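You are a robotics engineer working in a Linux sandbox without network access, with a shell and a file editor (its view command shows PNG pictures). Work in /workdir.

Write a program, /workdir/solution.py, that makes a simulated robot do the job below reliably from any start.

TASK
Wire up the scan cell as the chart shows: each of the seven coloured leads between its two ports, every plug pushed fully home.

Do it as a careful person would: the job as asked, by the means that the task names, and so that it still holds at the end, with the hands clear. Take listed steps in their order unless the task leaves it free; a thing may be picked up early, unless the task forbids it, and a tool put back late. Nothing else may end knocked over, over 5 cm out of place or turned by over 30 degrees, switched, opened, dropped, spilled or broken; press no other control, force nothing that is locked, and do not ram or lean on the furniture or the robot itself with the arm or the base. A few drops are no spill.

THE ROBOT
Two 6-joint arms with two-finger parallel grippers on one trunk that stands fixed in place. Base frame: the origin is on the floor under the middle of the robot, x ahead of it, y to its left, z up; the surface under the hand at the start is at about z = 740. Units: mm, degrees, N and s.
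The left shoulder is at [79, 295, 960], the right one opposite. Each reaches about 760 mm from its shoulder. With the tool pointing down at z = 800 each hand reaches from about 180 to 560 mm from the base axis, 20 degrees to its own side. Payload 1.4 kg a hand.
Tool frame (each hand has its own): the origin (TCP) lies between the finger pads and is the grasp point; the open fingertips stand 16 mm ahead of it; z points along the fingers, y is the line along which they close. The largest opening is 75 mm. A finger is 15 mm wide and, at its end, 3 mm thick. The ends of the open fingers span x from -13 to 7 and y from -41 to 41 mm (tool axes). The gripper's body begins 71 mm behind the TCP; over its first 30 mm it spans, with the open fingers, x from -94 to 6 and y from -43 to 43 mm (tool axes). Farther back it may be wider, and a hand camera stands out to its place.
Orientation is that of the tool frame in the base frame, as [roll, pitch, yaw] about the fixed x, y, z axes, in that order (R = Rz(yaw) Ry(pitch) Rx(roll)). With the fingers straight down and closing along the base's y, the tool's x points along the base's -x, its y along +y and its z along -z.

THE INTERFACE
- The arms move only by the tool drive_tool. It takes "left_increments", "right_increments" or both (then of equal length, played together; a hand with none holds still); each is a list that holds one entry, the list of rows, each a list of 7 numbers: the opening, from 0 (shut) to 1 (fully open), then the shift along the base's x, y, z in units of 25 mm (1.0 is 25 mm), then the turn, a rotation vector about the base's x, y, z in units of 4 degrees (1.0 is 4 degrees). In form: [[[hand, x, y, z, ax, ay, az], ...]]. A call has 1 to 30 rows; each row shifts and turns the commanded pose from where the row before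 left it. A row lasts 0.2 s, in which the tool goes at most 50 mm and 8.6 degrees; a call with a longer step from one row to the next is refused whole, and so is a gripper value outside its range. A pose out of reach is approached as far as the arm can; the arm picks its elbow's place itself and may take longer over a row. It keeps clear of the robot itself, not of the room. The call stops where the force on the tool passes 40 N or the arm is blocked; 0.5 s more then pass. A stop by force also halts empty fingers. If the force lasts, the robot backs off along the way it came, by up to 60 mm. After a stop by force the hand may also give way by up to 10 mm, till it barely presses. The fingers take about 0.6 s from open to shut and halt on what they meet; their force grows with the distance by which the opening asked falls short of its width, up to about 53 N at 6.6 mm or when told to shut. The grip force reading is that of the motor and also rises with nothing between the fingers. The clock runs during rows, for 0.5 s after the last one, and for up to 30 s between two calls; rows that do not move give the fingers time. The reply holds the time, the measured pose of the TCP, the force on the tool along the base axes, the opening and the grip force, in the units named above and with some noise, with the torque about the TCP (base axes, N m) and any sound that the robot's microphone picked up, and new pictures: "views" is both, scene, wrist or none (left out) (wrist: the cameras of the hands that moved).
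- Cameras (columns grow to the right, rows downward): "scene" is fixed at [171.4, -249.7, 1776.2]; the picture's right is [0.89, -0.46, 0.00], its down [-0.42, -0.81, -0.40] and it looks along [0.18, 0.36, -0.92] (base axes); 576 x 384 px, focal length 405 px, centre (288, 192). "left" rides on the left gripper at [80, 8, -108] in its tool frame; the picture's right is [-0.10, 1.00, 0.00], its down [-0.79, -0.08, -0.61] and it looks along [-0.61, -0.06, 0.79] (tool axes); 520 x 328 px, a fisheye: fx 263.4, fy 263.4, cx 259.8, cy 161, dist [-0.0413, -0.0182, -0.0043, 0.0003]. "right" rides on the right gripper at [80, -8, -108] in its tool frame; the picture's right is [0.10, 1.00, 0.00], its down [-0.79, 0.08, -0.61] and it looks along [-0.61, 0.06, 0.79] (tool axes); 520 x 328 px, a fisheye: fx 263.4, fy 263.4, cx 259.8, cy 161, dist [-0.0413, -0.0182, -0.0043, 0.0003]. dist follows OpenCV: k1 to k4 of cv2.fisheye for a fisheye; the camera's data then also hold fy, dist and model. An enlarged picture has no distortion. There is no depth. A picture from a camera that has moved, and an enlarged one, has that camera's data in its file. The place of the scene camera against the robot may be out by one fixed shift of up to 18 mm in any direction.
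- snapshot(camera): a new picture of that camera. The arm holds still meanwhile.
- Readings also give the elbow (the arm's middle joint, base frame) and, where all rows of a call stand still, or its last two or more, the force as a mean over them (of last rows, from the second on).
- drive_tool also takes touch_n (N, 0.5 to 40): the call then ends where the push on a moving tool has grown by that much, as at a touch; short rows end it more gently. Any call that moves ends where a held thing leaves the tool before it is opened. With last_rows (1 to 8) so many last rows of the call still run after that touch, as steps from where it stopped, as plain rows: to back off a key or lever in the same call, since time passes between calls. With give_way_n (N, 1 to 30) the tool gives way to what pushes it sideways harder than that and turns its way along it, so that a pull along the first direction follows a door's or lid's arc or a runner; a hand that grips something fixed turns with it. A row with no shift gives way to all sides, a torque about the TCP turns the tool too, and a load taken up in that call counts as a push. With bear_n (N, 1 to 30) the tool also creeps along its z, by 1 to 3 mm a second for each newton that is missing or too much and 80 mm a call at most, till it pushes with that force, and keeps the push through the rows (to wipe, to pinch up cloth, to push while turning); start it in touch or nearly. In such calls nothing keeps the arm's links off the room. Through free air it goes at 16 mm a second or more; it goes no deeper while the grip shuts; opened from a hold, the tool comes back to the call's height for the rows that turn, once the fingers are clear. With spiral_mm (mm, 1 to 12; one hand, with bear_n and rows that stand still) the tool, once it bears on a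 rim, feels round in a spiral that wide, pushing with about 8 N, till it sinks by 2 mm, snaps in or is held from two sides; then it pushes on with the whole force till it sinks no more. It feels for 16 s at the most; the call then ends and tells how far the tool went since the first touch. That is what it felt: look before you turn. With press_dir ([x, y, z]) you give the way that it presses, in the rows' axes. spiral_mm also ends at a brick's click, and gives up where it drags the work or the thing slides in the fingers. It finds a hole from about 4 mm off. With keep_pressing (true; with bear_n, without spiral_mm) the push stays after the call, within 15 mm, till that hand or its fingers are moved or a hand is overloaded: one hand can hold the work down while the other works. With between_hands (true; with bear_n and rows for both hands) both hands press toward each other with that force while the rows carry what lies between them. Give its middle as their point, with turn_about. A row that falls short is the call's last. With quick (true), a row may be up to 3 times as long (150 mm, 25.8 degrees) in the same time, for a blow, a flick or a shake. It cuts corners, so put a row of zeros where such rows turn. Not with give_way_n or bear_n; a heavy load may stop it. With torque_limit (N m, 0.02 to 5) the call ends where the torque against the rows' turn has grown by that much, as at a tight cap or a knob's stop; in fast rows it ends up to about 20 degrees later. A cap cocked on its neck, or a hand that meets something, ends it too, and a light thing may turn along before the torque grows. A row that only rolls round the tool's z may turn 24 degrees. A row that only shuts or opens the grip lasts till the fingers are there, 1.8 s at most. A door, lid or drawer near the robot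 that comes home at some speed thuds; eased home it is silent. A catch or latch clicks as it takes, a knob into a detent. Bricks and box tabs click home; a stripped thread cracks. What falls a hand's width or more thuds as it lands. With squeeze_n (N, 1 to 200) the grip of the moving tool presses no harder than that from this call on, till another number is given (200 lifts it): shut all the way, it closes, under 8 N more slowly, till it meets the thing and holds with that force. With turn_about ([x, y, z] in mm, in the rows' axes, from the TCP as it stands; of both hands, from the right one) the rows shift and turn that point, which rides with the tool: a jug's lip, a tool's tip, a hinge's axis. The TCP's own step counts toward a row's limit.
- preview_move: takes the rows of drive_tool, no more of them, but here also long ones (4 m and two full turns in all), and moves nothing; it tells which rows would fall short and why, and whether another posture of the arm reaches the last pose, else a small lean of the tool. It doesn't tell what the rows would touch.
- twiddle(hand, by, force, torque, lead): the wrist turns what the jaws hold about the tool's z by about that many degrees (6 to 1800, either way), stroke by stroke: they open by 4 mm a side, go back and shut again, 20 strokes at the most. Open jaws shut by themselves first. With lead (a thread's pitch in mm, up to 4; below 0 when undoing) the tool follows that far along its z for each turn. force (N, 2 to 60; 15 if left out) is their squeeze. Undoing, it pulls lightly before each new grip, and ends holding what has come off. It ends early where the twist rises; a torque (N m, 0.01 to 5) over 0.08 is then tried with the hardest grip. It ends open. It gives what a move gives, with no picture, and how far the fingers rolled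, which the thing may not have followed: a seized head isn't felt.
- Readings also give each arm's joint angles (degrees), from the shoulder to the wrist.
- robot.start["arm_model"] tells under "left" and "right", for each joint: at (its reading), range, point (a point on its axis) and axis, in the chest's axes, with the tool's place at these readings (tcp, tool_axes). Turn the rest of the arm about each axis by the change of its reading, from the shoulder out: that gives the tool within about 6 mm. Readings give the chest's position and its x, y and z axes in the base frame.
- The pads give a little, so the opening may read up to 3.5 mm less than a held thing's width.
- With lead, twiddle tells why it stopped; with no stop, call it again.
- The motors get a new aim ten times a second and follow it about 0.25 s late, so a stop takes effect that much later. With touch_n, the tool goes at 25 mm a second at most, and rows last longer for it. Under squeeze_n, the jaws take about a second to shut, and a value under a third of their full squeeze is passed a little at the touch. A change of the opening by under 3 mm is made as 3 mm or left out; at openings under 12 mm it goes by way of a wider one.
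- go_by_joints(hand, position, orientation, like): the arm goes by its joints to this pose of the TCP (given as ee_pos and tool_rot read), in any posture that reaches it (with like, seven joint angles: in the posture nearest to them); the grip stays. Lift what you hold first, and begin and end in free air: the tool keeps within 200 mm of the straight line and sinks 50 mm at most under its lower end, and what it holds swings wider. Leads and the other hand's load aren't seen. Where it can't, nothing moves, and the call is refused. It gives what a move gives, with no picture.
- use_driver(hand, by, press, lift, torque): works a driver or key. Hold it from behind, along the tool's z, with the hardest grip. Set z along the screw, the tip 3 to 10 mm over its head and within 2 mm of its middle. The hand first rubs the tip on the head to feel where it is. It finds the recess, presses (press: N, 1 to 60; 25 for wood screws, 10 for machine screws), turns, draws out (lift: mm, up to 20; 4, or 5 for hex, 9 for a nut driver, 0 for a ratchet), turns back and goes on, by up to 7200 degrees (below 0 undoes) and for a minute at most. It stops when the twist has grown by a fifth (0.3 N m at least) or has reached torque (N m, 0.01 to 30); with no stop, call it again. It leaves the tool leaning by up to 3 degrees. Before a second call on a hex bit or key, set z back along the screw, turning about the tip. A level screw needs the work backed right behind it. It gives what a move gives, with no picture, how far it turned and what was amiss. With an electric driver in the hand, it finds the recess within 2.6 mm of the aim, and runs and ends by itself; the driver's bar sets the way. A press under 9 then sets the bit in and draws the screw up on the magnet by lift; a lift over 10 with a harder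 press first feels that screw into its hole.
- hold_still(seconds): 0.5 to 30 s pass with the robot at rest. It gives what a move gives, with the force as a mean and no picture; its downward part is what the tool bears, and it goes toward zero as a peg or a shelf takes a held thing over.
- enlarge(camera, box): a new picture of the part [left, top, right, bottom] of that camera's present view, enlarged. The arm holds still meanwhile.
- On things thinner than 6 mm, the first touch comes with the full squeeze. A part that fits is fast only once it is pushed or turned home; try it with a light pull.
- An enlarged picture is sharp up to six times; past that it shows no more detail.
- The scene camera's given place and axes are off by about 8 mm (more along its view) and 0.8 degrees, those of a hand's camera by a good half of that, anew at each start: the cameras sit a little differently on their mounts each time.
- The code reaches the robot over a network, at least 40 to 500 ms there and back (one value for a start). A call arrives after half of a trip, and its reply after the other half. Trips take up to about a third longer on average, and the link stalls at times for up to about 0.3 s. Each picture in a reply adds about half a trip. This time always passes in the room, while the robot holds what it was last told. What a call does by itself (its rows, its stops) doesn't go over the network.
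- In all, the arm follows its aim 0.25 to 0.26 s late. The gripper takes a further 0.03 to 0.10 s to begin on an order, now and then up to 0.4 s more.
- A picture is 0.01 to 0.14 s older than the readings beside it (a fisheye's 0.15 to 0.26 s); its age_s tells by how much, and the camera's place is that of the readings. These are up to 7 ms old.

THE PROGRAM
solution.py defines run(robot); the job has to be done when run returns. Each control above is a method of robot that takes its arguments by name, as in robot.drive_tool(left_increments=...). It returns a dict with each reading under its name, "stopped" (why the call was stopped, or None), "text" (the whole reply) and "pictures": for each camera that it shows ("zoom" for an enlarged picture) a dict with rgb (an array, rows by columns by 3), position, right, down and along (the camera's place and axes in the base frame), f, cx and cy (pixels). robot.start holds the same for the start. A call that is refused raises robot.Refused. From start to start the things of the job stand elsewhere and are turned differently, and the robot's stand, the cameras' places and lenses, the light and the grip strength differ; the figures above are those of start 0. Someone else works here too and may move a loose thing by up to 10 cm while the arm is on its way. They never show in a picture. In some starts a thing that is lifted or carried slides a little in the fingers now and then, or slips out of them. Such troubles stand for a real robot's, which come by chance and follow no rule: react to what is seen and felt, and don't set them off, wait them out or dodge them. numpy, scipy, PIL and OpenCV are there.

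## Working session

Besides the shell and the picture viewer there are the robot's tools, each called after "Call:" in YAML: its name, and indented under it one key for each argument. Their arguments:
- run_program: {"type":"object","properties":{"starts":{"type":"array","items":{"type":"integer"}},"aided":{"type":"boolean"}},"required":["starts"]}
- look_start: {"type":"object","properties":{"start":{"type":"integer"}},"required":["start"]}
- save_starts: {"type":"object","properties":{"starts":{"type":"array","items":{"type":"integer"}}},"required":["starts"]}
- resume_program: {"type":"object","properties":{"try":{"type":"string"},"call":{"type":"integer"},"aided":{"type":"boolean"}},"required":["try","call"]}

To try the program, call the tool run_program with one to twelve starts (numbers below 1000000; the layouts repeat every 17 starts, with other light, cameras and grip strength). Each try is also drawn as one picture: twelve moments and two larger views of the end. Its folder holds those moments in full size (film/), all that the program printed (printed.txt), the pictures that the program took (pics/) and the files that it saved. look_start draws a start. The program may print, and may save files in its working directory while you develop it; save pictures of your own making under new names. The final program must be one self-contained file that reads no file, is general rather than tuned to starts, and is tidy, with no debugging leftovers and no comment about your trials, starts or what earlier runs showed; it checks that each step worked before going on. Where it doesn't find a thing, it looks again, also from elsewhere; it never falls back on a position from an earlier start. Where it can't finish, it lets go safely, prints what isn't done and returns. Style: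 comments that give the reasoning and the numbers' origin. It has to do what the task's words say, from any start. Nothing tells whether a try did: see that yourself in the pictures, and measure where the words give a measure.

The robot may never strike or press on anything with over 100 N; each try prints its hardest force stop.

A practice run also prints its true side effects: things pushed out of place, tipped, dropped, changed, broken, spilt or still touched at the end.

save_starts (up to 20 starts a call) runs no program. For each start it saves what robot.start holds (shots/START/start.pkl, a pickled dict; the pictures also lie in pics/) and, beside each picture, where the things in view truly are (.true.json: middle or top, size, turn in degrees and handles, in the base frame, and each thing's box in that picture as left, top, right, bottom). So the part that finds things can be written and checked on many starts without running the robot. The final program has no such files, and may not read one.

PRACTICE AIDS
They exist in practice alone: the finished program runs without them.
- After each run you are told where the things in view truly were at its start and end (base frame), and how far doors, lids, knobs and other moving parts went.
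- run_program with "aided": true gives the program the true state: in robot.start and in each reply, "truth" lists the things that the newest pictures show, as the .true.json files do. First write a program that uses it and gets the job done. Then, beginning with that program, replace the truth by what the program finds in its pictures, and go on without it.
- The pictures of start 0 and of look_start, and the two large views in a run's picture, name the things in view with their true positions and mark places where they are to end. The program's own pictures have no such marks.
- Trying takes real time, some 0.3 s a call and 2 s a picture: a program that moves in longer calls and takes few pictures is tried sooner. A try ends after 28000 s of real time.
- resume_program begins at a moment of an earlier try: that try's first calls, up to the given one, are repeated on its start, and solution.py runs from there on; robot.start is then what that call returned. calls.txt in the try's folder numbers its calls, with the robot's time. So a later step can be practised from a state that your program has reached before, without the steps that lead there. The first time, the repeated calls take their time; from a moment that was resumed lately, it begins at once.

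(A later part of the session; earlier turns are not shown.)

View /workdir/tmp/a.png

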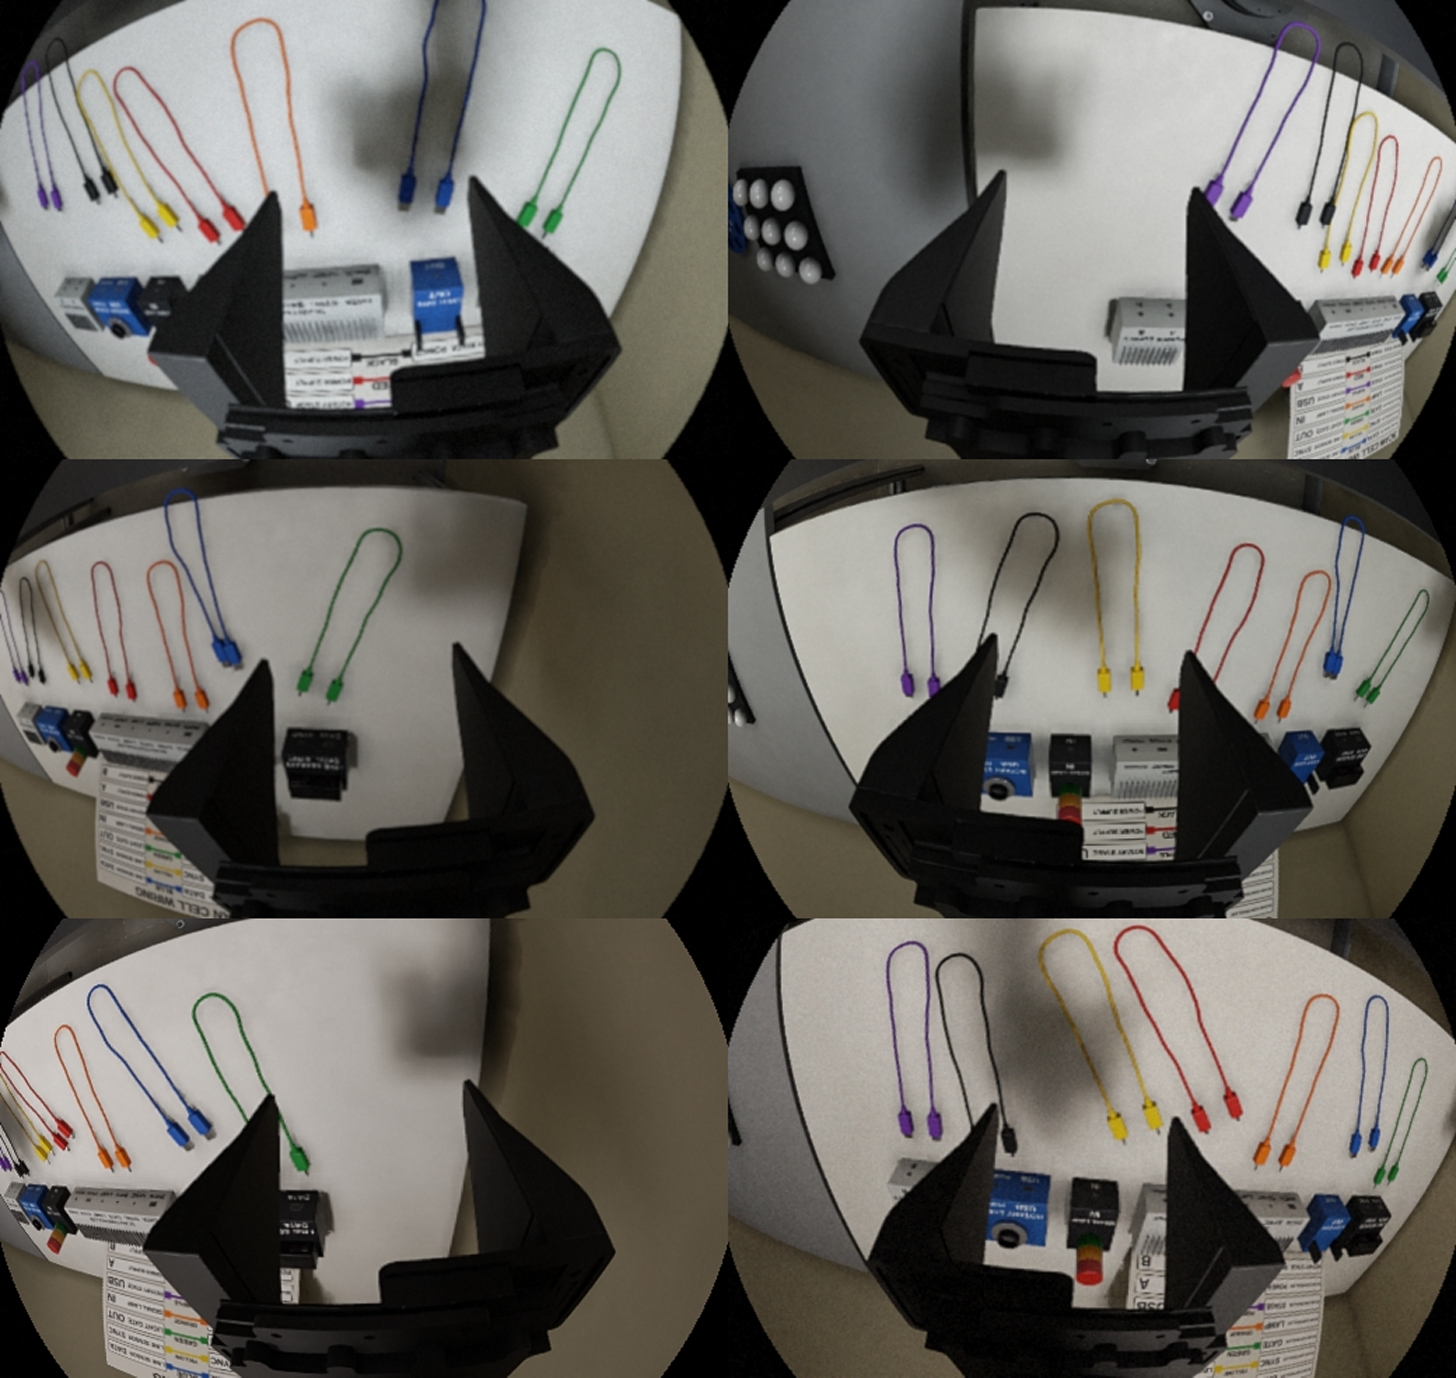

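```bash
cd /workdir; mkdir -p dev; cat > dev/base.py <<'EOF'
import numpy as np, cv2, pickle, time
from scipy.spatial.transform import Rotation as Rot
LOG=[]
def tool_R(yaw, lean, roll=0):
    # fingers down, closing along y; leaned forward by lean, turned by yaw
    R0=np.diag([-1.,1,-1])
    return Rot.from_euler('ZXY',[yaw,roll,-lean],degrees=True).as_matrix()@R0
class Dev:
    def __init__(s,robot):
        s.r=robot; s.last=robot.start; s.open={'left':1.,'right':1.}
        s.rec('start',robot.start)
    def rec(s,tag,r):
        d={k:v for k,v in r.items() if k!='pictures'}
        d['tag']=tag; d['pictures']=r.get('pictures',{})
        LOG.append(d)
        if 'left_ee_pos' in r or 'right_ee_pos' in r: s.last={**s.last,**r}
        return r
    def pose(s,h):
        return np.array(s.last[h+'_ee_pos']),Rot.from_euler('xyz',s.last[h+'_tool_rot'],degrees=True).as_matrix()
    def rel(s,h,d,w=(0,0,0),n=None,still=0,tag='rel',step=30,**kw):
        d=np.array(d,float);w=np.array(w,float)
        if n is None: n=int(max(1,np.ceil(np.linalg.norm(d)/step),np.ceil(np.linalg.norm(w)/6)))
        rows=[[s.open[h],*(d/n/25),*(w/n/4)]]*n+[[s.open[h],0,0,0,0,0,0]]*still
        rows=[[float(x) for x in r] for r in rows]
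        return s.rec(tag,s.r.drive_tool(**{h+'_increments':[rows]},**kw))
    def go(s,h,p,R,**kw):
        p0,R0=s.pose(h)
        r=s.rel(h,np.array(p)-p0,Rot.from_matrix(R@R0.T).as_rotvec(degrees=True),**kw)
        p1,R1=s.pose(h)
        print('go',h,np.round(p,1),'err',np.round(p1-p,1),np.round(Rot.from_matrix(R1@R.T).as_rotvec(degrees=True),1),r['stopped'],'F',r[h+'_contact_force'],r[h+'_joint angles'])
        return r
    def snap(s,c,tag='snap'): return s.rec(tag,s.r.snapshot(camera=c))
    def zoom(s,c,box,tag='zoom'): return s.rec(tag,s.r.enlarge(camera=c,box=[int(x) for x in box]))
    def save(s): pickle.dump(LOG,open('log.pkl','wb'))
EOF
cat > dev/e1.py <<'EOF'
def run(robot):
    d=Dev(robot)
    try:
        print([m for m in dir(robot) if not m.startswith('_')])
        r=d.go('left',[480,400,830],tool_R(0,30)); print(r['text'])
        r=d.rel('left',[0,0,0]); print(r['text'])
        r=d.go('left',[480,400,830],tool_R(0,30))
        r=d.snap('left'); print(r['text'])
        r=d.zoom('left',[195,100,325,230]); print(r['text'], {k:(v.shape if k=='rgb' else v) for k,v in r['pictures']['zoom'].items()}, r.get('truth'))
        for y in (300,200,100):
            d.go('left',[480,y,830],tool_R(0,30))
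            d.snap('left'); d.zoom('left',[180,80,340,200])
        d.go('left',[300,400,950],tool_R(0,10))
        for y in (0,-100,-200,-300):
            d.go('right',[480,y,830],tool_R(0,30))
            d.snap('right'); d.zoom('right',[180,80,340,200])
        r=d.snap('scene')
        r=d.zoom('scene',[330,0,500,190]); print({k:(v.shape if k=='rgb' else v) for k,v in r['pictures']['zoom'].items()})
        d.zoom('scene',[260,120,356,184])
    finally:
        d.save()
EOF
cat dev/base.py dev/e1.py > solution.py
```

```text
(no output)
```

Call:
run_program:
  starts: [0]
  aided: true

```text
start 0: the program ran to its end; ended at 25 s after 30 calls; force stops 0; side effects: none; picture: runs/002_start0/film.png
truly, at the start (base frame, mm): blue lead middle [329.0, 308.0, 743.0]; blue plug middle [461.0, 301.0, 746.0], turned -102.0 degrees; blue plug middle [452.0, 260.0, 746.0], turned -102.0 degrees; yellow lead middle [336.0, -82.0, 743.0]; yellow plug middle [454.0, -31.0, 746.0], turned -69.0 degrees; yellow plug middle [469.0, -71.0, 746.0], turned -69.0 degrees; green lead middle [384.0, 469.0, 743.0]; green plug middle [514.0, 445.0, 746.0], turned -110.0 degrees; green plug middle [500.0, 406.0, 746.0], turned -110.0 degrees; orange lead middle [348.0, 130.0, 743.0]; orange plug middle [478.0, 149.0, 746.0], turned -91.0 degrees; orange plug middle [478.0, 107.0, 746.0], turned -91.0 degrees; purple lead middle [264.0, -240.0, 742.0]; purple plug middle [394.0, -247.0, 746.0], turned -102.0 degrees; purple plug middle [385.0, -288.0, 746.0], turned -102.0 degrees; red lead middle [353.0, -3.0, 743.0]
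truly, at the end (base frame, mm): blue lead middle [329.0, 308.0, 743.0]; blue plug middle [461.0, 301.0, 746.0], turned -102.0 degrees; blue plug middle [452.0, 260.0, 746.0], turned -102.0 degrees; yellow lead middle [336.0, -82.0, 743.0]; yellow plug middle [454.0, -31.0, 746.0], turned -69.0 degrees; yellow plug middle [469.0, -71.0, 746.0], turned -69.0 degrees; green lead middle [384.0, 469.0, 743.0]; green plug middle [514.0, 445.0, 746.0], turned -110.0 degrees; green plug middle [500.0, 406.0, 746.0], turned -110.0 degrees; orange lead middle [348.0, 130.0, 743.0]; orange plug middle [478.0, 149.0, 746.0], turned -91.0 degrees; orange plug middle [478.0, 107.0, 746.0], turned -91.0 degrees; purple lead middle [264.0, -240.0, 742.0]; purple plug middle [394.0, -247.0, 746.0], turned -102.0 degrees; purple plug middle [385.0, -288.0, 746.0], turned -102.0 degrees; red lead middle [353.0, -3.0, 743.0]
entre': [500.0, 406.0, 746.0], 'size': [16.0, 13.0, 54.0], 'yaw': -110.0, 'tilt': 90, 'foot_top_z': [740.0, 753.0]}, {'name': 'orange lead', 'centre': [348.0, 130.0, 743.0], 'corners': [[262.0, 112.0, 742.0], [453.0, 107.0, 746.0], [453.0, 149.0, 746.0], [258.0, 149.0, 742.0]], 'top_z': 746.0}, {'name': 'orange plug', 'centre': [478.0, 149.0, 746.0], 'size': [16.0, 13.0, 54.0], 'yaw': -91.0, 'tilt': 90, 'foot_top_z': [740.0, 753.0]}, {'name': 'orange plug', 'centre': [478.0, 107.0, 746.0], 'size': [16.0, 13.0, 54.0], 'yaw': -91.0, 'tilt': 90, 'foot_top_z': [740.0, 753.0]}, {'name': 'purple lead', 'centre': [264.0, -240.0, 742.0], 'corners': [[363.0, -283.0, 746.0], [372.0, -242.0, 746.0], [181.0, -205.0, 741.0], [177.0, -241.0, 741.0]], 'top_z': 746.0}, {'name': 'purple plug', 'centre': [394.0, -247.0, 746.0], 'size': [16.0, 13.0, 49.0], 'yaw': -102.0, 'tilt': 90, 'foot_top_z':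 [740.0, 753.0]}, {'name': 'purple plug', 'centre': [385.0, -288.0, 746.0], 'size': [16.0, 13.0, 49.0], 'yaw': -102.0, 'tilt': 90, 'foot_top_z': [740.0, 753.0]}, {'name': 'red lead', 'centre': [353.0, -3.0, 743.0], 'corners': [[273.0, -50.0, 742.0], [460.0, 12.0, 746.0], [446.0, 52.0, 746.0], [262.0, -19.0, 742.0]], 'top_z': 746.0}]
go left [480 300 830] err [-1.6 -4.8 -1.3] [-0.3  0.5 -1.8] None F [1.7, 0.3, -0.5] [0.3, 24.5, 0.0, 113.2, 12.9, 88.9, -1.1]
go left [480 200 830] err [ 6.5 -0.2  6.2] [-0.3 -1.5 -0. ] None F [-3.4, 1.2, 0.2] [14.7, 26.3, 0.0, 108.9, 14.0, 97.4, 12.8]
go left [480 100 830] err [-0.4 -0.3 -1.3] [-0.3  0.2  0.3] None F [-2.9, 1.9, -0.4] [28.0, 34.2, 0.0, 97.3, 21.6, 103.4, 25.1]
go left [300 400 950] err [-2.   6.1 -4.8] [1.8 0.2 1.7] None F [-0.3, 0.0, -1.3] [-21.7, -2.2, 0.0, 113.8, 58.5, 88.3, -20.0]
go right [480   0 830] err [-4.4 -3.3  0.4] [0.3 0.8 0.8] None F [-2.3, -2.8, -0.4] [38.4, 45.0, 0.0, 77.7, 33.2, 107.1, 33.9]
go right [ 480 -100  830] err [-1.4 -1.1 -4.7] [-1.   0.3 -1.6] None F [3.5, 1.8, -1.3] [28.5, 34.9, 0.0, 96.9, 22.4, 105.2, 26.4]
go right [ 480 -200  830] err [2.1 1.3 0.6] [ 0.3 -0.2 -0.4] None F [3.7, 0.6, -1.3] [15.0, 27.0, 0.0, 109.0, 14.7, 97.5, 13.6]
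go right [ 480 -300  830] err [0.  2.6 0.2] [ 0.4 -0.2 -0.2] None F [4.4, 0.8, -0.8] [0.2, 24.1, 0.0, 113.6, 12.1, 89.8, 0.6]
{'position': array([ 171.4, -249.7, 1776.2]), 'right': array([ 0.8877, -0.4605,  0.    ]), 'down': array([-0.4219, -0.8133, -0.4008]), 'along': array([ 0.1845,  0.3558, -0.9162]), 'f': 818.0, 'cx': 31.3, 'cy': 388.0, 'age_s': 0.096, 'rgb': (384, 576, 3)}
```

```bash
cd /workdir; ls runs/002_start0 runs/002_start0/pics; cut -c1-600 runs/002_start0/printed.txt | head -90; head -20 runs/002_start0/calls.txt | cut -c1-200
```

```text
runs/002_start0:
calls.txt
film
film.png
log.pkl
pics
printed.txt
solution.py

runs/002_start0/pics:
000_left.json
000_left.png
000_right.json
000_right.png
000_scene.json
000_scene.png
004_left.json
004_left.png
005_zoom.json
005_zoom.png
008_left.json
008_left.png
009_zoom.json
009_zoom.png
011_left.json
011_left.png
012_zoom.json
012_zoom.png
014_left.json
014_left.png
015_zoom.json
015_zoom.png
019_right.json
019_right.png
020_zoom.json
020_zoom.png
023_right.json
023_right.png
024_zoom.json
024_zoom.png
026_right.json
026_right.png
027_zoom.json
027_zoom.png
029_right.json
029_right.png
030_zoom.json
030_zoom.png
031_scene.json
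031_scene.png
032_zoom.json
032_zoom.png
033_zoom.json
033_zoom.png
['Refused', 'start']
go left [480 400 830] err [-7.6 -0.1 -3.3] [0.1 1.6 0.8] None F [-0.4, 0.0, 1.0] [-14.9, 26.6, 0.0, 109.9, 15.8, 83.4, -12.5]
time_s: 2.6
left_ee_pos: [472.4, 399.9, 826.7]
left_tool_rot: [179.9, 28.4, -179.2]
left_contact_force: [-0.4, 0.0, 1.0]
left_torque: [0.0, 0.08, 0.04]
left_gripper_width: 75.0
left_grip_force: 0.1
left_joint angles: [-14.9, 26.6, 0.0, 109.9, 15.8, 83.4, -12.5]
left_elbow: [194.0, 335.9, 1196.0]
right_ee_pos: [274.9, -435.0, 974.8]
right_tool_rot: [-179.7, -0.8, 179.4]
right_contact_force: [-0.4, 0.7, 0.5]
right_torque: [0.04, -0.05, 0.02]
right_gripper_width: 75.0
right_grip_force: 0.1
right_joint angles: [-27.3, 4.9, 0.0, 100.8, 74.9, 90.6, -26.8]
right_elbow: [98.0, -319.1, 1223.0]
left joints allow a turn about the tool's z of: [100.0, -130.0]
chest position: [-0.0, 0.1, 960.1]
chest axes: [[1.0, 0.0, 0.0], [0.0, 1.0, 0.0], [0.0, 0.0, 1.0]]
time_s: 3.5
left_ee_pos: [477.3, 400.6, 827.0]
left_tool_rot: [179.9, 29.6, -179.6]
left_contact_force: [-2.8, -1.7, 1.0]
left_mean force: [-2.41, -0.69, 1.03]
left_torque: [0.03, 0.04, 0.03]
left_gripper_width: 75.0
left_grip_force: 0.2
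left_joint angles: [-15.0, 26.9, 0.0, 109.8, 14.5, 83.0, -12.8]
left_elbow: [194.9, 336.1, 1195.0]
right_ee_pos: [274.8, -435.0, 974.8]
right_tool_rot: [-179.7, -0.8, 179.4]
right_contact_force: [-0.3, 0.3, 0.8]
right_mean force: [-0.19, 0.1, 0.07]
right_torque: [0.0, -0.01, -0.02]
right_gripper_width: 75.0
right_grip_force: 0.0
right_joint angles: [-27.3, 4.9, 0.0, 100.8, 74.9, 90.6, -26.8]
right_elbow: [98.0, -319.1, 1223.0]
left joints allow a turn about the tool's z of: [100.0, -130.0]
chest position: [-0.0, 0.1, 960.1]
chest axes: [[1.0, 0.0, 0.0], [0.0, 1.0, 0.0], [0.0, 0.0, 1.0]]
go left [480 400 830] err [1.4 0.8 0.3] [ 0.  -0.2  0.1] None F [-2.9, -1.3, 1.0] [-15.0, 26.9, 0.0, 109.2, 14.6, 82.5, -13.0]
taken
3.80 times; it has an f, cx and cy of its own {'position': array([358.8, 408.3, 883.7]), 'right': array([0.0873, 0.995 , 0.0492]), 'down': array([ 0.3712, -0.0783,  0.9252]), 'along': array([ 0.9244, -0.0625, -0.3762]), 'f': 1000.9, 'cx': 259.0, 'cy': 243.2, 'age_s': 0.192, 'rgb': (520, 520, 3)} [{'name': 'blue lead', 'centre': [329.0, 308.0, 743.0], 'corners': [[428.0, 265.0, 746.0], [437.0, 306.0, 746.0], [245.0, 343.0, 742.0], [236.0, 314.0, 742.0]], 'top_z': 746.0}, {'name': 'blue plug', 'centre': [461.0, 301.0, 746.0], 'size': [16.0, 13.0, 53.0], 'yaw': -102.0, 'tilt': 90, 'foot_top_z': [
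go left [480 300 830] err [-1.6 -4.8 -1.3] [-0.3  0.5 -1.8] None F [1.7, 0.3, -0.5] [0.3, 24.5, 0.0, 113.2, 12.9, 88.9, -1.1]
go left [480 200 830] err [ 6.5 -0.2  6.2] [-0.3 -1.5 -0. ] None F [-3.4, 1.2, 0.2] [14.7, 26.3, 0.0, 108.9, 14.0, 97.4, 12.8]
go left [480 100 830] err [-0.4 -0.3 -1.3] [-0.3  0.2  0.3] None F [-2.9, 1.9, -0.4] [28.0, 34.2, 0.0, 97.3, 21.6, 103.4, 25.1]
go left [300 400 950] err [-2.   6.1 -4.8] [1.8 0.2 1.7] None F [-0.3, 0.0, -1.3] [-21.7, -2.2, 0.0, 113.8, 58.5, 88.3, -20.0]
go right [480   0 830] err [-4.4 -3.3  0.4] [0.3 0.8 0.8] None F [-2.3, -2.8, -0.4] [38.4, 45.0, 0.0, 77.7, 33.2, 107.1, 33.9]
go right [ 480 -100  830] err [-1.4 -1.1 -4.7] [-1.   0.3 -1.6] None F [3.5, 1.8, -1.3] [28.5, 34.9, 0.0, 96.9, 22.4, 105.2, 26.4]
go right [ 480 -200  830] err [2.1 1.3 0.6] [ 0.3 -0.2 -0.4] None F [3.7, 0.6, -1.3] [15.0, 27.0, 0.0, 109.0, 14.7, 97.5, 13.6]
go right [ 480 -300  830] err [0.  2.6 0.2] [ 0.4 -0.2 -0.2] None F [4.4, 0.8, -0.8] [0.2, 24.1, 0.0, 113.6, 12.1, 89.8, 0.6]
{'position': array([ 171.4, -249.7, 1776.2]), 'right': array([ 0.8877, -0.4605,  0.    ]), 'down': array([-0.4219, -0.8133, -0.4008]), 'along': array([ 0.1845,  0.3558, -0.9162]), 'f': 818.0, 'cx': 31.3, 'cy': 388.0, 'age_s': 0.096, 'rgb': (384, 576, 3)}
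1 2.6 s drive_tool
2 3.5 s drive_tool
3 4.3 s drive_tool
4 4.5 s snapshot
5 4.7 s enlarge
6 6.3 s drive_tool
7 6.5 s snapshot
8 6.7 s enlarge
9 8.3 s drive_tool
10 8.4 s snapshot
11 8.7 s enlarge
12 10.2 s drive_tool
13 10.4 s snapshot
14 10.6 s enlarge
15 14.0 s drive_tool
16 18.1 s drive_tool
17 18.2 s snapshot
18 18.4 s enlarge
19 20.0 s drive_tool
20 20.1 s snapshot
```

```bash
cd /workdir; cat > dev/mont.py <<'EOF'
import sys,cv2,numpy as np
def mont(ims,cols,out,scale=1,labels=None):
    h=max(i.shape[0] for i in ims); w=max(i.shape[1] for i in ims)
    rows=(len(ims)+cols-1)//cols
    M=np.zeros((rows*h,cols*w,3),np.uint8)
    for k,i in enumerate(ims):
        if i.ndim==2: i=cv2.cvtColor(i,cv2.COLOR_GRAY2BGR)
        M[k//cols*h:k//cols*h+i.shape[0],k%cols*w:k%cols*w+i.shape[1]]=i
        if labels: cv2.putText(M,str(labels[k]),(k%cols*w+3,k//cols*h+14),0,0.5,(255,0,255),1)
    if scale!=1: M=cv2.resize(M,None,fx=scale,fy=scale,interpolation=cv2.INTER_AREA if scale<1 else cv2.INTER_CUBIC)
    cv2.imwrite(out,M)
if __name__=='__main__':
    cols=int(sys.argv[1]); sc=float(sys.argv[2]); rot=int(sys.argv[3]); fs=sys.argv[4:]
    ims=[cv2.imread(f) for f in fs]
    if rot: ims=[i[::-1,::-1].copy() for i in ims]
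    mont(ims,cols,'/workdir/tmp/a.png',sc,[f.split('/')[-1][:-4] for f in fs])
EOF
cd runs/002_start0/pics; python3 /workdir/dev/mont.py 4 0.9 1 $(ls *.png | sed -n 4,19p)
```

```text
(no output)
```

View /workdir/tmp/a.png

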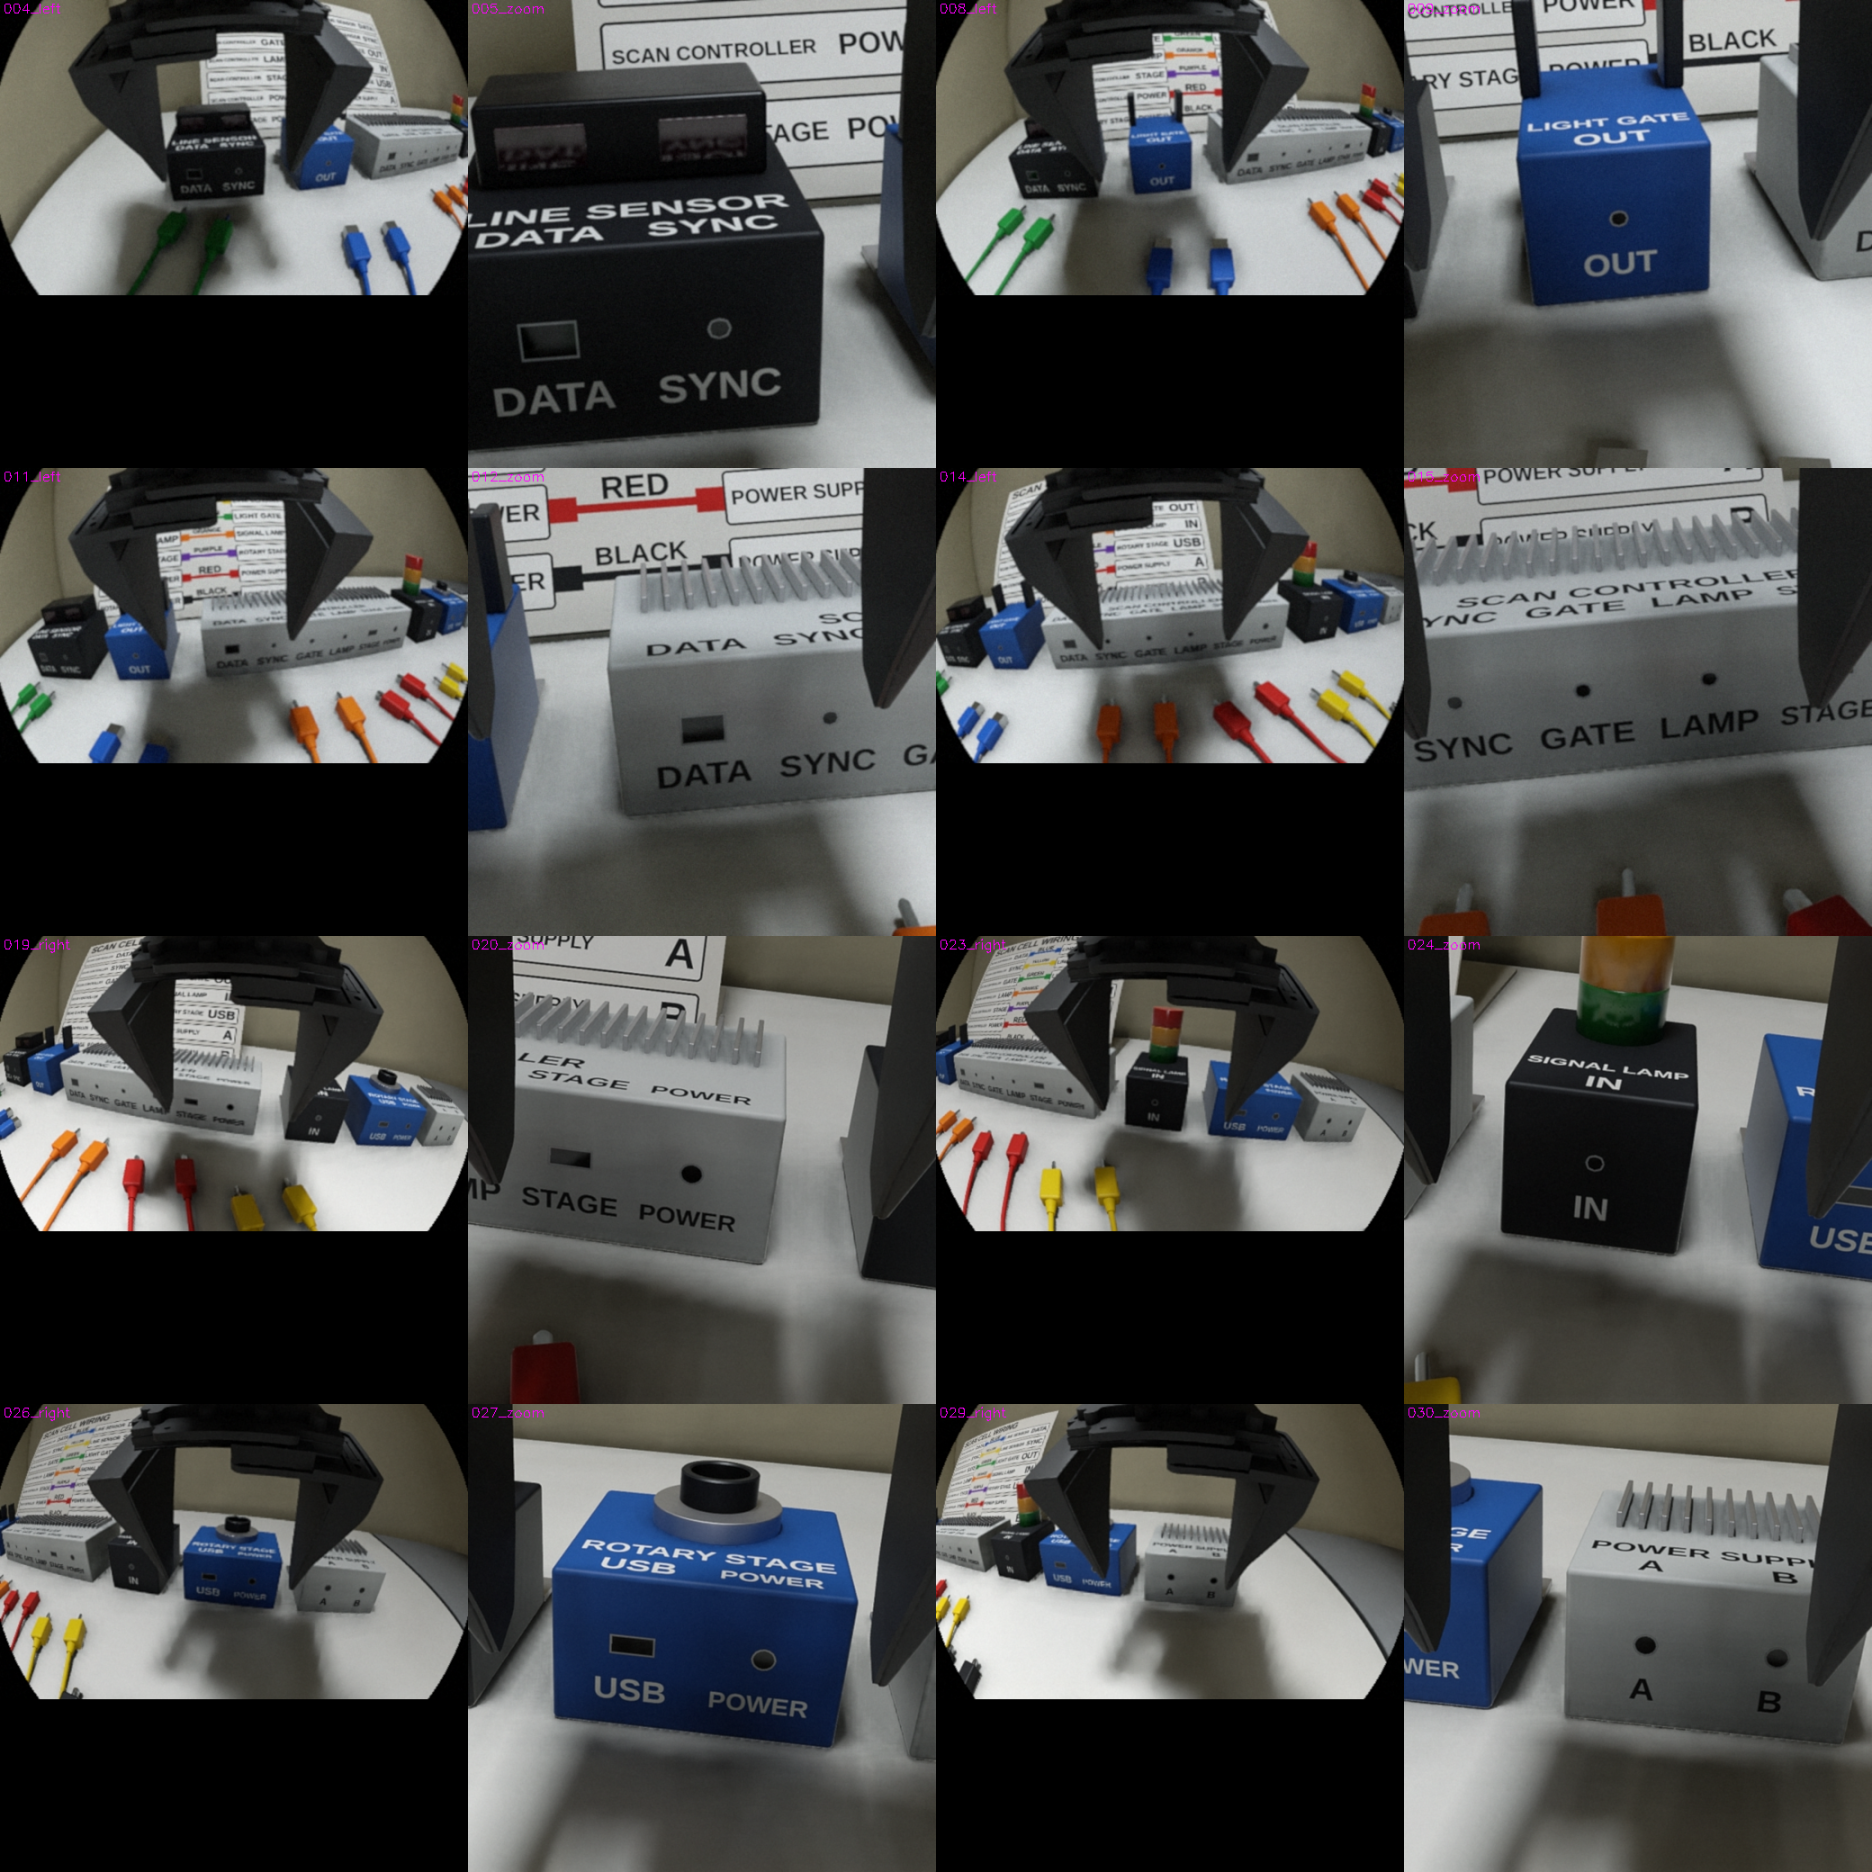

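```bash
cd /workdir; cat > dev/e2.py <<'EOF'
def run(robot):
    d=Dev(robot)
    h='left'
    try:
        d.go(h,[500,200,830],tool_R(0,28),still=3)
        P=np.array([500,200,830.]); R=tool_R(0,28)
        C=P.copy()
        def show(t):
            p,Rm=d.pose(h); print(t,'t',d.last['time_s'],'cmd',np.round(C-P,1),'pos',np.round(p-P,1),'rot',np.round(Rot.from_matrix(Rm@R.T).as_rotvec(degrees=True),1),d.last[h+'_contact_force'],d.last[h+'_joint angles'])
        for i in range(3):
            d.rel(h,[0,0,0]); show('zero')
        d.rec('h',robot.hold_still(seconds=3)); show('hold')
        d.rec('h',robot.hold_still(seconds=3)); show('hold')
        for ax in range(3):
            for s in (1,1,1,1,-1,-1,-1,-1,-3,3):
                v=np.zeros(3); v[ax]=s; C+=v
                d.rel(h,v,still=2); show('step')
        for v in ([20,0,0],[0,20,0],[0,0,20],[-20,0,0],[0,-20,0],[0,0,-20]):
            C+=v; d.rel(h,v,n=4); show('big')
            d.rel(h,[0,0,0],n=3); show('  settle')
            d.rel(h,[0,0,0],n=3); show('  settle')
    finally:
        d.save()
EOF
cat dev/base.py dev/e2.py > solution.py
```

```text
(no output)
```

Call:
run_program:
  starts: [0,1]

```text
start 0: the program ran to its end; ended at 75 s after 54 calls; force stops 0; side effects: none; picture: runs/003_start0/film.png
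truly, at the start (base frame, mm): blue lead middle [329.0, 308.0, 743.0]; blue plug middle [461.0, 301.0, 746.0], turned -102.0 degrees; blue plug middle [452.0, 260.0, 746.0], turned -102.0 degrees; yellow lead middle [336.0, -82.0, 743.0]; yellow plug middle [454.0, -31.0, 746.0], turned -69.0 degrees; yellow plug middle [469.0, -71.0, 746.0], turned -69.0 degrees; green lead middle [384.0, 469.0, 743.0]; green plug middle [514.0, 445.0, 746.0], turned -110.0 degrees; green plug middle [500.0, 406.0, 746.0], turned -110.0 degrees; orange lead middle [348.0, 130.0, 743.0]; orange plug middle [478.0, 149.0, 746.0], turned -91.0 degrees; orange plug middle [478.0, 107.0, 746.0], turned -91.0 degrees; purple lead middle [264.0, -240.0, 742.0]; purple plug middle [394.0, -247.0, 746.0], turned -102.0 degrees; purple plug middle [385.0, -288.0, 746.0], turned -102.0 degrees; red lead middle [353.0, -3.0, 743.0]
truly, at the end (base frame, mm): blue lead middle [329.0, 308.0, 743.0]; blue plug middle [461.0, 301.0, 746.0], turned -102.0 degrees; blue plug middle [452.0, 260.0, 746.0], turned -102.0 degrees; yellow lead middle [336.0, -82.0, 743.0]; yellow plug middle [454.0, -31.0, 746.0], turned -69.0 degrees; yellow plug middle [469.0, -71.0, 746.0], turned -69.0 degrees; green lead middle [384.0, 469.0, 743.0]; green plug middle [514.0, 445.0, 746.0], turned -110.0 degrees; green plug middle [500.0, 406.0, 746.0], turned -110.0 degrees; orange lead middle [348.0, 130.0, 743.0]; orange plug middle [478.0, 149.0, 746.0], turned -91.0 degrees; orange plug middle [478.0, 107.0, 746.0], turned -91.0 degrees; purple lead middle [264.0, -240.0, 742.0]; purple plug middle [394.0, -247.0, 746.0], turned -102.0 degrees; purple plug middle [385.0, -288.0, 746.0], turned -102.0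 degrees; red lead middle [353.0, -3.0, 743.0]
[0. 0. 0.] pos [-2.  -1.8 -1.3] rot [-0.2  0.5 -0.4] [-2.1, 1.1, -0.9] [14.1, 31.6, 0.0, 101.2, 20.3, 96.1, 12.3]
big t 52.2 cmd [20.  0.  0.] pos [20.9 -2.1  2.5] rot [-0.4 -0.6  0.2] [-4.5, -0.3, 0.9] [13.5, 34.9, 0.0, 95.1, 21.9, 96.1, 12.2]
  settle t 53.5 cmd [20.  0.  0.] pos [20.6 -2.1  1.7] rot [-0.4 -0.4  0.2] [-3.6, 0.7, -0.1] [13.5, 35.0, 0.0, 95.1, 22.0, 96.1, 12.2]
  settle t 54.8 cmd [20.  0.  0.] pos [20.6 -2.1  1.7] rot [-0.4 -0.4  0.2] [-3.1, 1.0, 0.1] [13.5, 35.0, 0.0, 95.1, 22.0, 96.1, 12.2]
big t 56.2 cmd [20. 20.  0.] pos [18.8 20.1 -1.6] rot [0.2 0.5 0.4] [4.2, -1.1, -1.0] [10.9, 34.8, 0.0, 96.1, 22.1, 95.4, 10.0]
  settle t 57.6 cmd [20. 20.  0.] pos [18.3 20.4 -1.5] rot [0.2 0.5 0.3] [4.3, -1.1, -0.7] [10.8, 34.7, 0.0, 96.2, 22.1, 95.3, 9.9]
  settle t 58.9 cmd [20. 20.  0.] pos [18.3 20.5 -1.5] rot [0.2 0.5 0.3] [3.0, -0.4, -0.3] [10.8, 34.7, 0.0, 96.2, 22.1, 95.3, 9.8]
big t 60.3 cmd [20. 20. 20.] pos [21.7 19.8 16.3] rot [ 0.1 -0.2  0.3] [-0.4, 0.9, -2.2] [10.8, 33.2, 0.0, 94.4, 24.8, 95.3, 9.8]
  settle t 61.6 cmd [20. 20. 20.] pos [20.9 20.1 16.6] rot [0.1 0.1 0.3] [0.8, -0.4, -1.9] [10.8, 33.1, 0.0, 94.3, 25.0, 95.3, 9.8]
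  settle t 62.9 cmd [20. 20. 20.] pos [21.  20.1 16.8] rot [0.1 0.  0.3] [0.7, -1.1, -1.7] [10.8, 33.1, 0.0, 94.3, 25.0, 95.3, 9.8]
big t 64.3 cmd [ 0. 20. 20.] pos [-2.3 21.4 17.5] rot [ 0.4  1.  -0. ] [3.6, -0.2, -0.3] [11.2, 29.1, 0.0, 100.2, 24.2, 95.4, 9.9]
  settle t 65.6 cmd [ 0. 20. 20.] pos [-2.4 20.8 17.7] rot [ 0.4  0.9 -0. ] [4.7, -1.1, -0.7] [11.3, 29.1, 0.0, 100.2, 24.1, 95.4, 9.9]
  settle t 66.9 cmd [ 0. 20. 20.] pos [-2.5 20.7 17.7] rot [ 0.4  0.9 -0. ] [3.8, -0.8, -0.8] [11.3, 29.1, 0.0, 100.2, 24.1, 95.4, 9.9]
big t 68.3 cmd [ 0.  0. 20.] pos [-0.7 -1.1 20.9] rot [-0.4  0.1 -0.7] [-4.0, 1.7, 0.1] [14.0, 29.4, 0.0, 99.2, 24.1, 95.9, 11.9]
  settle t 69.7 cmd [ 0.  0. 20.] pos [-0.6 -1.1 20.9] rot [-0.4  0.  -0.6] [-3.9, 0.6, -0.3] [14.0, 29.4, 0.0, 99.1, 24.1, 96.0, 12.0]
  settle t 70.9 cmd [ 0.  0. 20.] pos [-0.5 -1.2 20.9] rot [-0.4  0.  -0.6] [-2.9, 1.0, -0.1] [14.0, 29.4, 0.0, 99.1, 24.1, 96.0, 12.0]
big t 72.4 cmd [0. 0. 0.] pos [-3.  -0.8  1.3] rot [-0.2  0.8 -0.6] [-0.2, 0.8, 2.3] [14.0, 31.3, 0.0, 100.9, 21.2, 96.0, 12.1]
  settle t 73.7 cmd [0. 0. 0.] pos [-2.4 -1.   1.3] rot [-0.2  0.5 -0.6] [0.7, -0.7, 1.0] [14.0, 31.3, 0.0, 100.9, 20.9, 96.0, 12.1]
  settle t 74.9 cmd [0. 0. 0.] pos [-2.5 -0.9  1.2] rot [-0.2  0.5 -0.6] [0.0, 0.2, 2.5] [14.0, 31.3, 0.0, 101.0, 20.9, 96.0, 12.1]

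start 1: the program ran to its end; ended at 83 s after 54 calls; force stops 0; side effects: none; picture: runs/003_start1/film.png
truly, at the start (base frame, mm): blue lead middle [347.0, 294.0, 743.0]; blue plug middle [479.0, 283.0, 746.0], turned -104.0 degrees; blue plug middle [469.0, 242.0, 746.0], turned -104.0 degrees; yellow lead middle [330.0, -98.0, 744.0]; yellow plug middle [451.0, -41.0, 746.0], turned -73.0 degrees; yellow plug middle [460.0, -83.0, 746.0], turned -77.0 degrees; green lead middle [347.0, 397.0, 743.0]; green plug middle [479.0, 378.0, 746.0], turned -107.0 degrees; green plug middle [466.0, 338.0, 746.0], turned -107.0 degrees; orange lead middle [367.0, 136.0, 743.0]; orange plug middle [490.0, 185.0, 746.0], turned -77.0 degrees; orange plug middle [499.0, 144.0, 746.0], turned -77.0 degrees; purple lead middle [373.0, -283.0, 743.0]; purple plug middle [500.0, -255.0, 746.0], turned -87.0 degrees; purple plug middle [502.0, -297.0, 746.0], turned -87.0 degrees; red lead middle [308.0, 55.0, 743.0]
truly, at the end (base frame, mm): blue lead middle [347.0, 294.0, 743.0]; blue plug middle [479.0, 283.0, 746.0], turned -104.0 degrees; blue plug middle [469.0, 242.0, 746.0], turned -104.0 degrees; yellow lead middle [330.0, -98.0, 744.0]; yellow plug middle [451.0, -41.0, 746.0], turned -73.0 degrees; yellow plug middle [460.0, -83.0, 746.0], turned -77.0 degrees; green lead middle [347.0, 397.0, 743.0]; green plug middle [479.0, 378.0, 746.0], turned -107.0 degrees; green plug middle [466.0, 338.0, 746.0], turned -107.0 degrees; orange lead middle [367.0, 136.0, 743.0]; orange plug middle [490.0, 185.0, 746.0], turned -77.0 degrees; orange plug middle [499.0, 144.0, 746.0], turned -77.0 degrees; purple lead middle [373.0, -283.0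, 743.0]; purple plug middle [500.0, -255.0, 746.0], turned -87.0 degrees; purple plug middle [502.0, -297.0, 746.0], turned -87.0 degrees; red lead middle [308.0, 55.0, 743.0]
 0. 0.] pos [-2.4 -0.9  0.3] rot [-0.3  0.2 -0.2] [-1.9, 0.3, -1.6] [14.0, 31.2, 0.0, 101.4, 20.2, 96.1, 12.4]
big t 57.7 cmd [20.  0.  0.] pos [21.4 -0.6  2.6] rot [-0.5 -0.8  0.4] [-4.0, 2.3, -0.3] [13.3, 34.8, 0.0, 95.3, 21.7, 96.1, 12.3]
  settle t 59.2 cmd [20.  0.  0.] pos [20.8  0.   2.5] rot [-0.4 -0.6  0.5] [-2.7, 1.6, -0.4] [13.3, 34.8, 0.0, 95.3, 21.9, 96.1, 12.3]
  settle t 60.7 cmd [20.  0.  0.] pos [20.9  0.   2.6] rot [-0.4 -0.6  0.5] [-3.4, 0.6, 0.3] [13.3, 34.8, 0.0, 95.3, 21.9, 96.1, 12.3]
big t 62.3 cmd [20. 20.  0.] pos [19.  20.1 -1.8] rot [0.1 0.3 0.6] [2.6, -1.2, -0.6] [10.9, 34.7, 0.0, 96.3, 21.9, 95.4, 10.2]
  settle t 63.6 cmd [20. 20.  0.] pos [17.8 20.1 -2. ] rot [0.1 0.5 0.5] [3.8, -1.6, -0.9] [10.8, 34.6, 0.0, 96.5, 21.9, 95.3, 10.1]
  settle t 65.0 cmd [20. 20.  0.] pos [17.7 20.2 -1.9] rot [0.1 0.5 0.5] [2.8, -0.5, -0.7] [10.8, 34.5, 0.0, 96.5, 21.9, 95.3, 10.1]
big t 66.7 cmd [20. 20. 20.] pos [20.8 19.4 17.5] rot [-0.1 -0.3  0.5] [0.1, -0.5, -3.2] [10.9, 32.8, 0.0, 94.8, 24.6, 95.3, 10.1]
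  settle t 68.0 cmd [20. 20. 20.] pos [19.9 19.6 17.2] rot [ 0.  -0.1  0.5] [0.0, 0.1, -0.9] [10.9, 32.8, 0.0, 94.7, 24.8, 95.3, 10.1]
  settle t 69.4 cmd [20. 20. 20.] pos [20.  19.5 17.4] rot [ 0.  -0.1  0.5] [0.7, -0.2, -1.9] [10.9, 32.8, 0.0, 94.7, 24.8, 95.3, 10.1]
big t 71.0 cmd [ 0. 20. 20.] pos [-2.7 21.2 18.2] rot [0.2 0.9 0.2] [3.7, -0.8, -0.5] [11.2, 28.9, 0.0, 100.4, 24.1, 95.3, 10.1]
  settle t 72.5 cmd [ 0. 20. 20.] pos [-3.  21.1 17.9] rot [0.2 0.8 0.2] [4.2, -0.3, -1.1] [11.2, 28.8, 0.0, 100.7, 23.8, 95.3, 10.1]
  settle t 73.8 cmd [ 0. 20. 20.] pos [-3.1 21.1 17.9] rot [0.2 0.8 0.2] [3.7, -0.7, -0.8] [11.2, 28.8, 0.0, 100.7, 23.8, 95.3, 10.1]
big t 75.4 cmd [ 0.  0. 20.] pos [-1.4 -0.6 21.8] rot [-0.4 -0.1 -0.8] [-4.0, 1.2, -0.3] [13.9, 29.1, 0.0, 99.6, 23.8, 95.8, 11.7]
  settle t 76.8 cmd [ 0.  0. 20.] pos [-1.4 -0.5 21.8] rot [-0.4 -0.1 -0.7] [-2.4, 1.4, 0.7] [13.9, 29.1, 0.0, 99.6, 23.8, 95.9, 11.9]
  settle t 78.2 cmd [ 0.  0. 20.] pos [-1.3 -0.5 21.8] rot [-0.4 -0.1 -0.7] [-1.5, -0.4, 0.3] [13.9, 29.1, 0.0, 99.6, 23.8, 95.9, 11.9]
big t 79.8 cmd [0. 0. 0.] pos [-3.1 -0.9  1.8] rot [-0.2  0.6 -0.7] [1.0, 0.4, 1.5] [14.1, 31.2, 0.0, 101.1, 20.9, 95.9, 12.0]
  settle t 81.2 cmd [0. 0. 0.] pos [-2.8 -1.2  1.5] rot [-0.3  0.4 -0.6] [0.4, 0.8, 1.9] [14.1, 31.2, 0.0, 101.2, 20.7, 96.0, 12.1]
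  settle t 82.6 cmd [0. 0. 0.] pos [-2.9 -1.2  1.4] rot [-0.3  0.5 -0.6] [0.2, -0.5, 0.3] [14.1, 31.2, 0.0, 101.2, 20.7, 96.0, 12.1]
```

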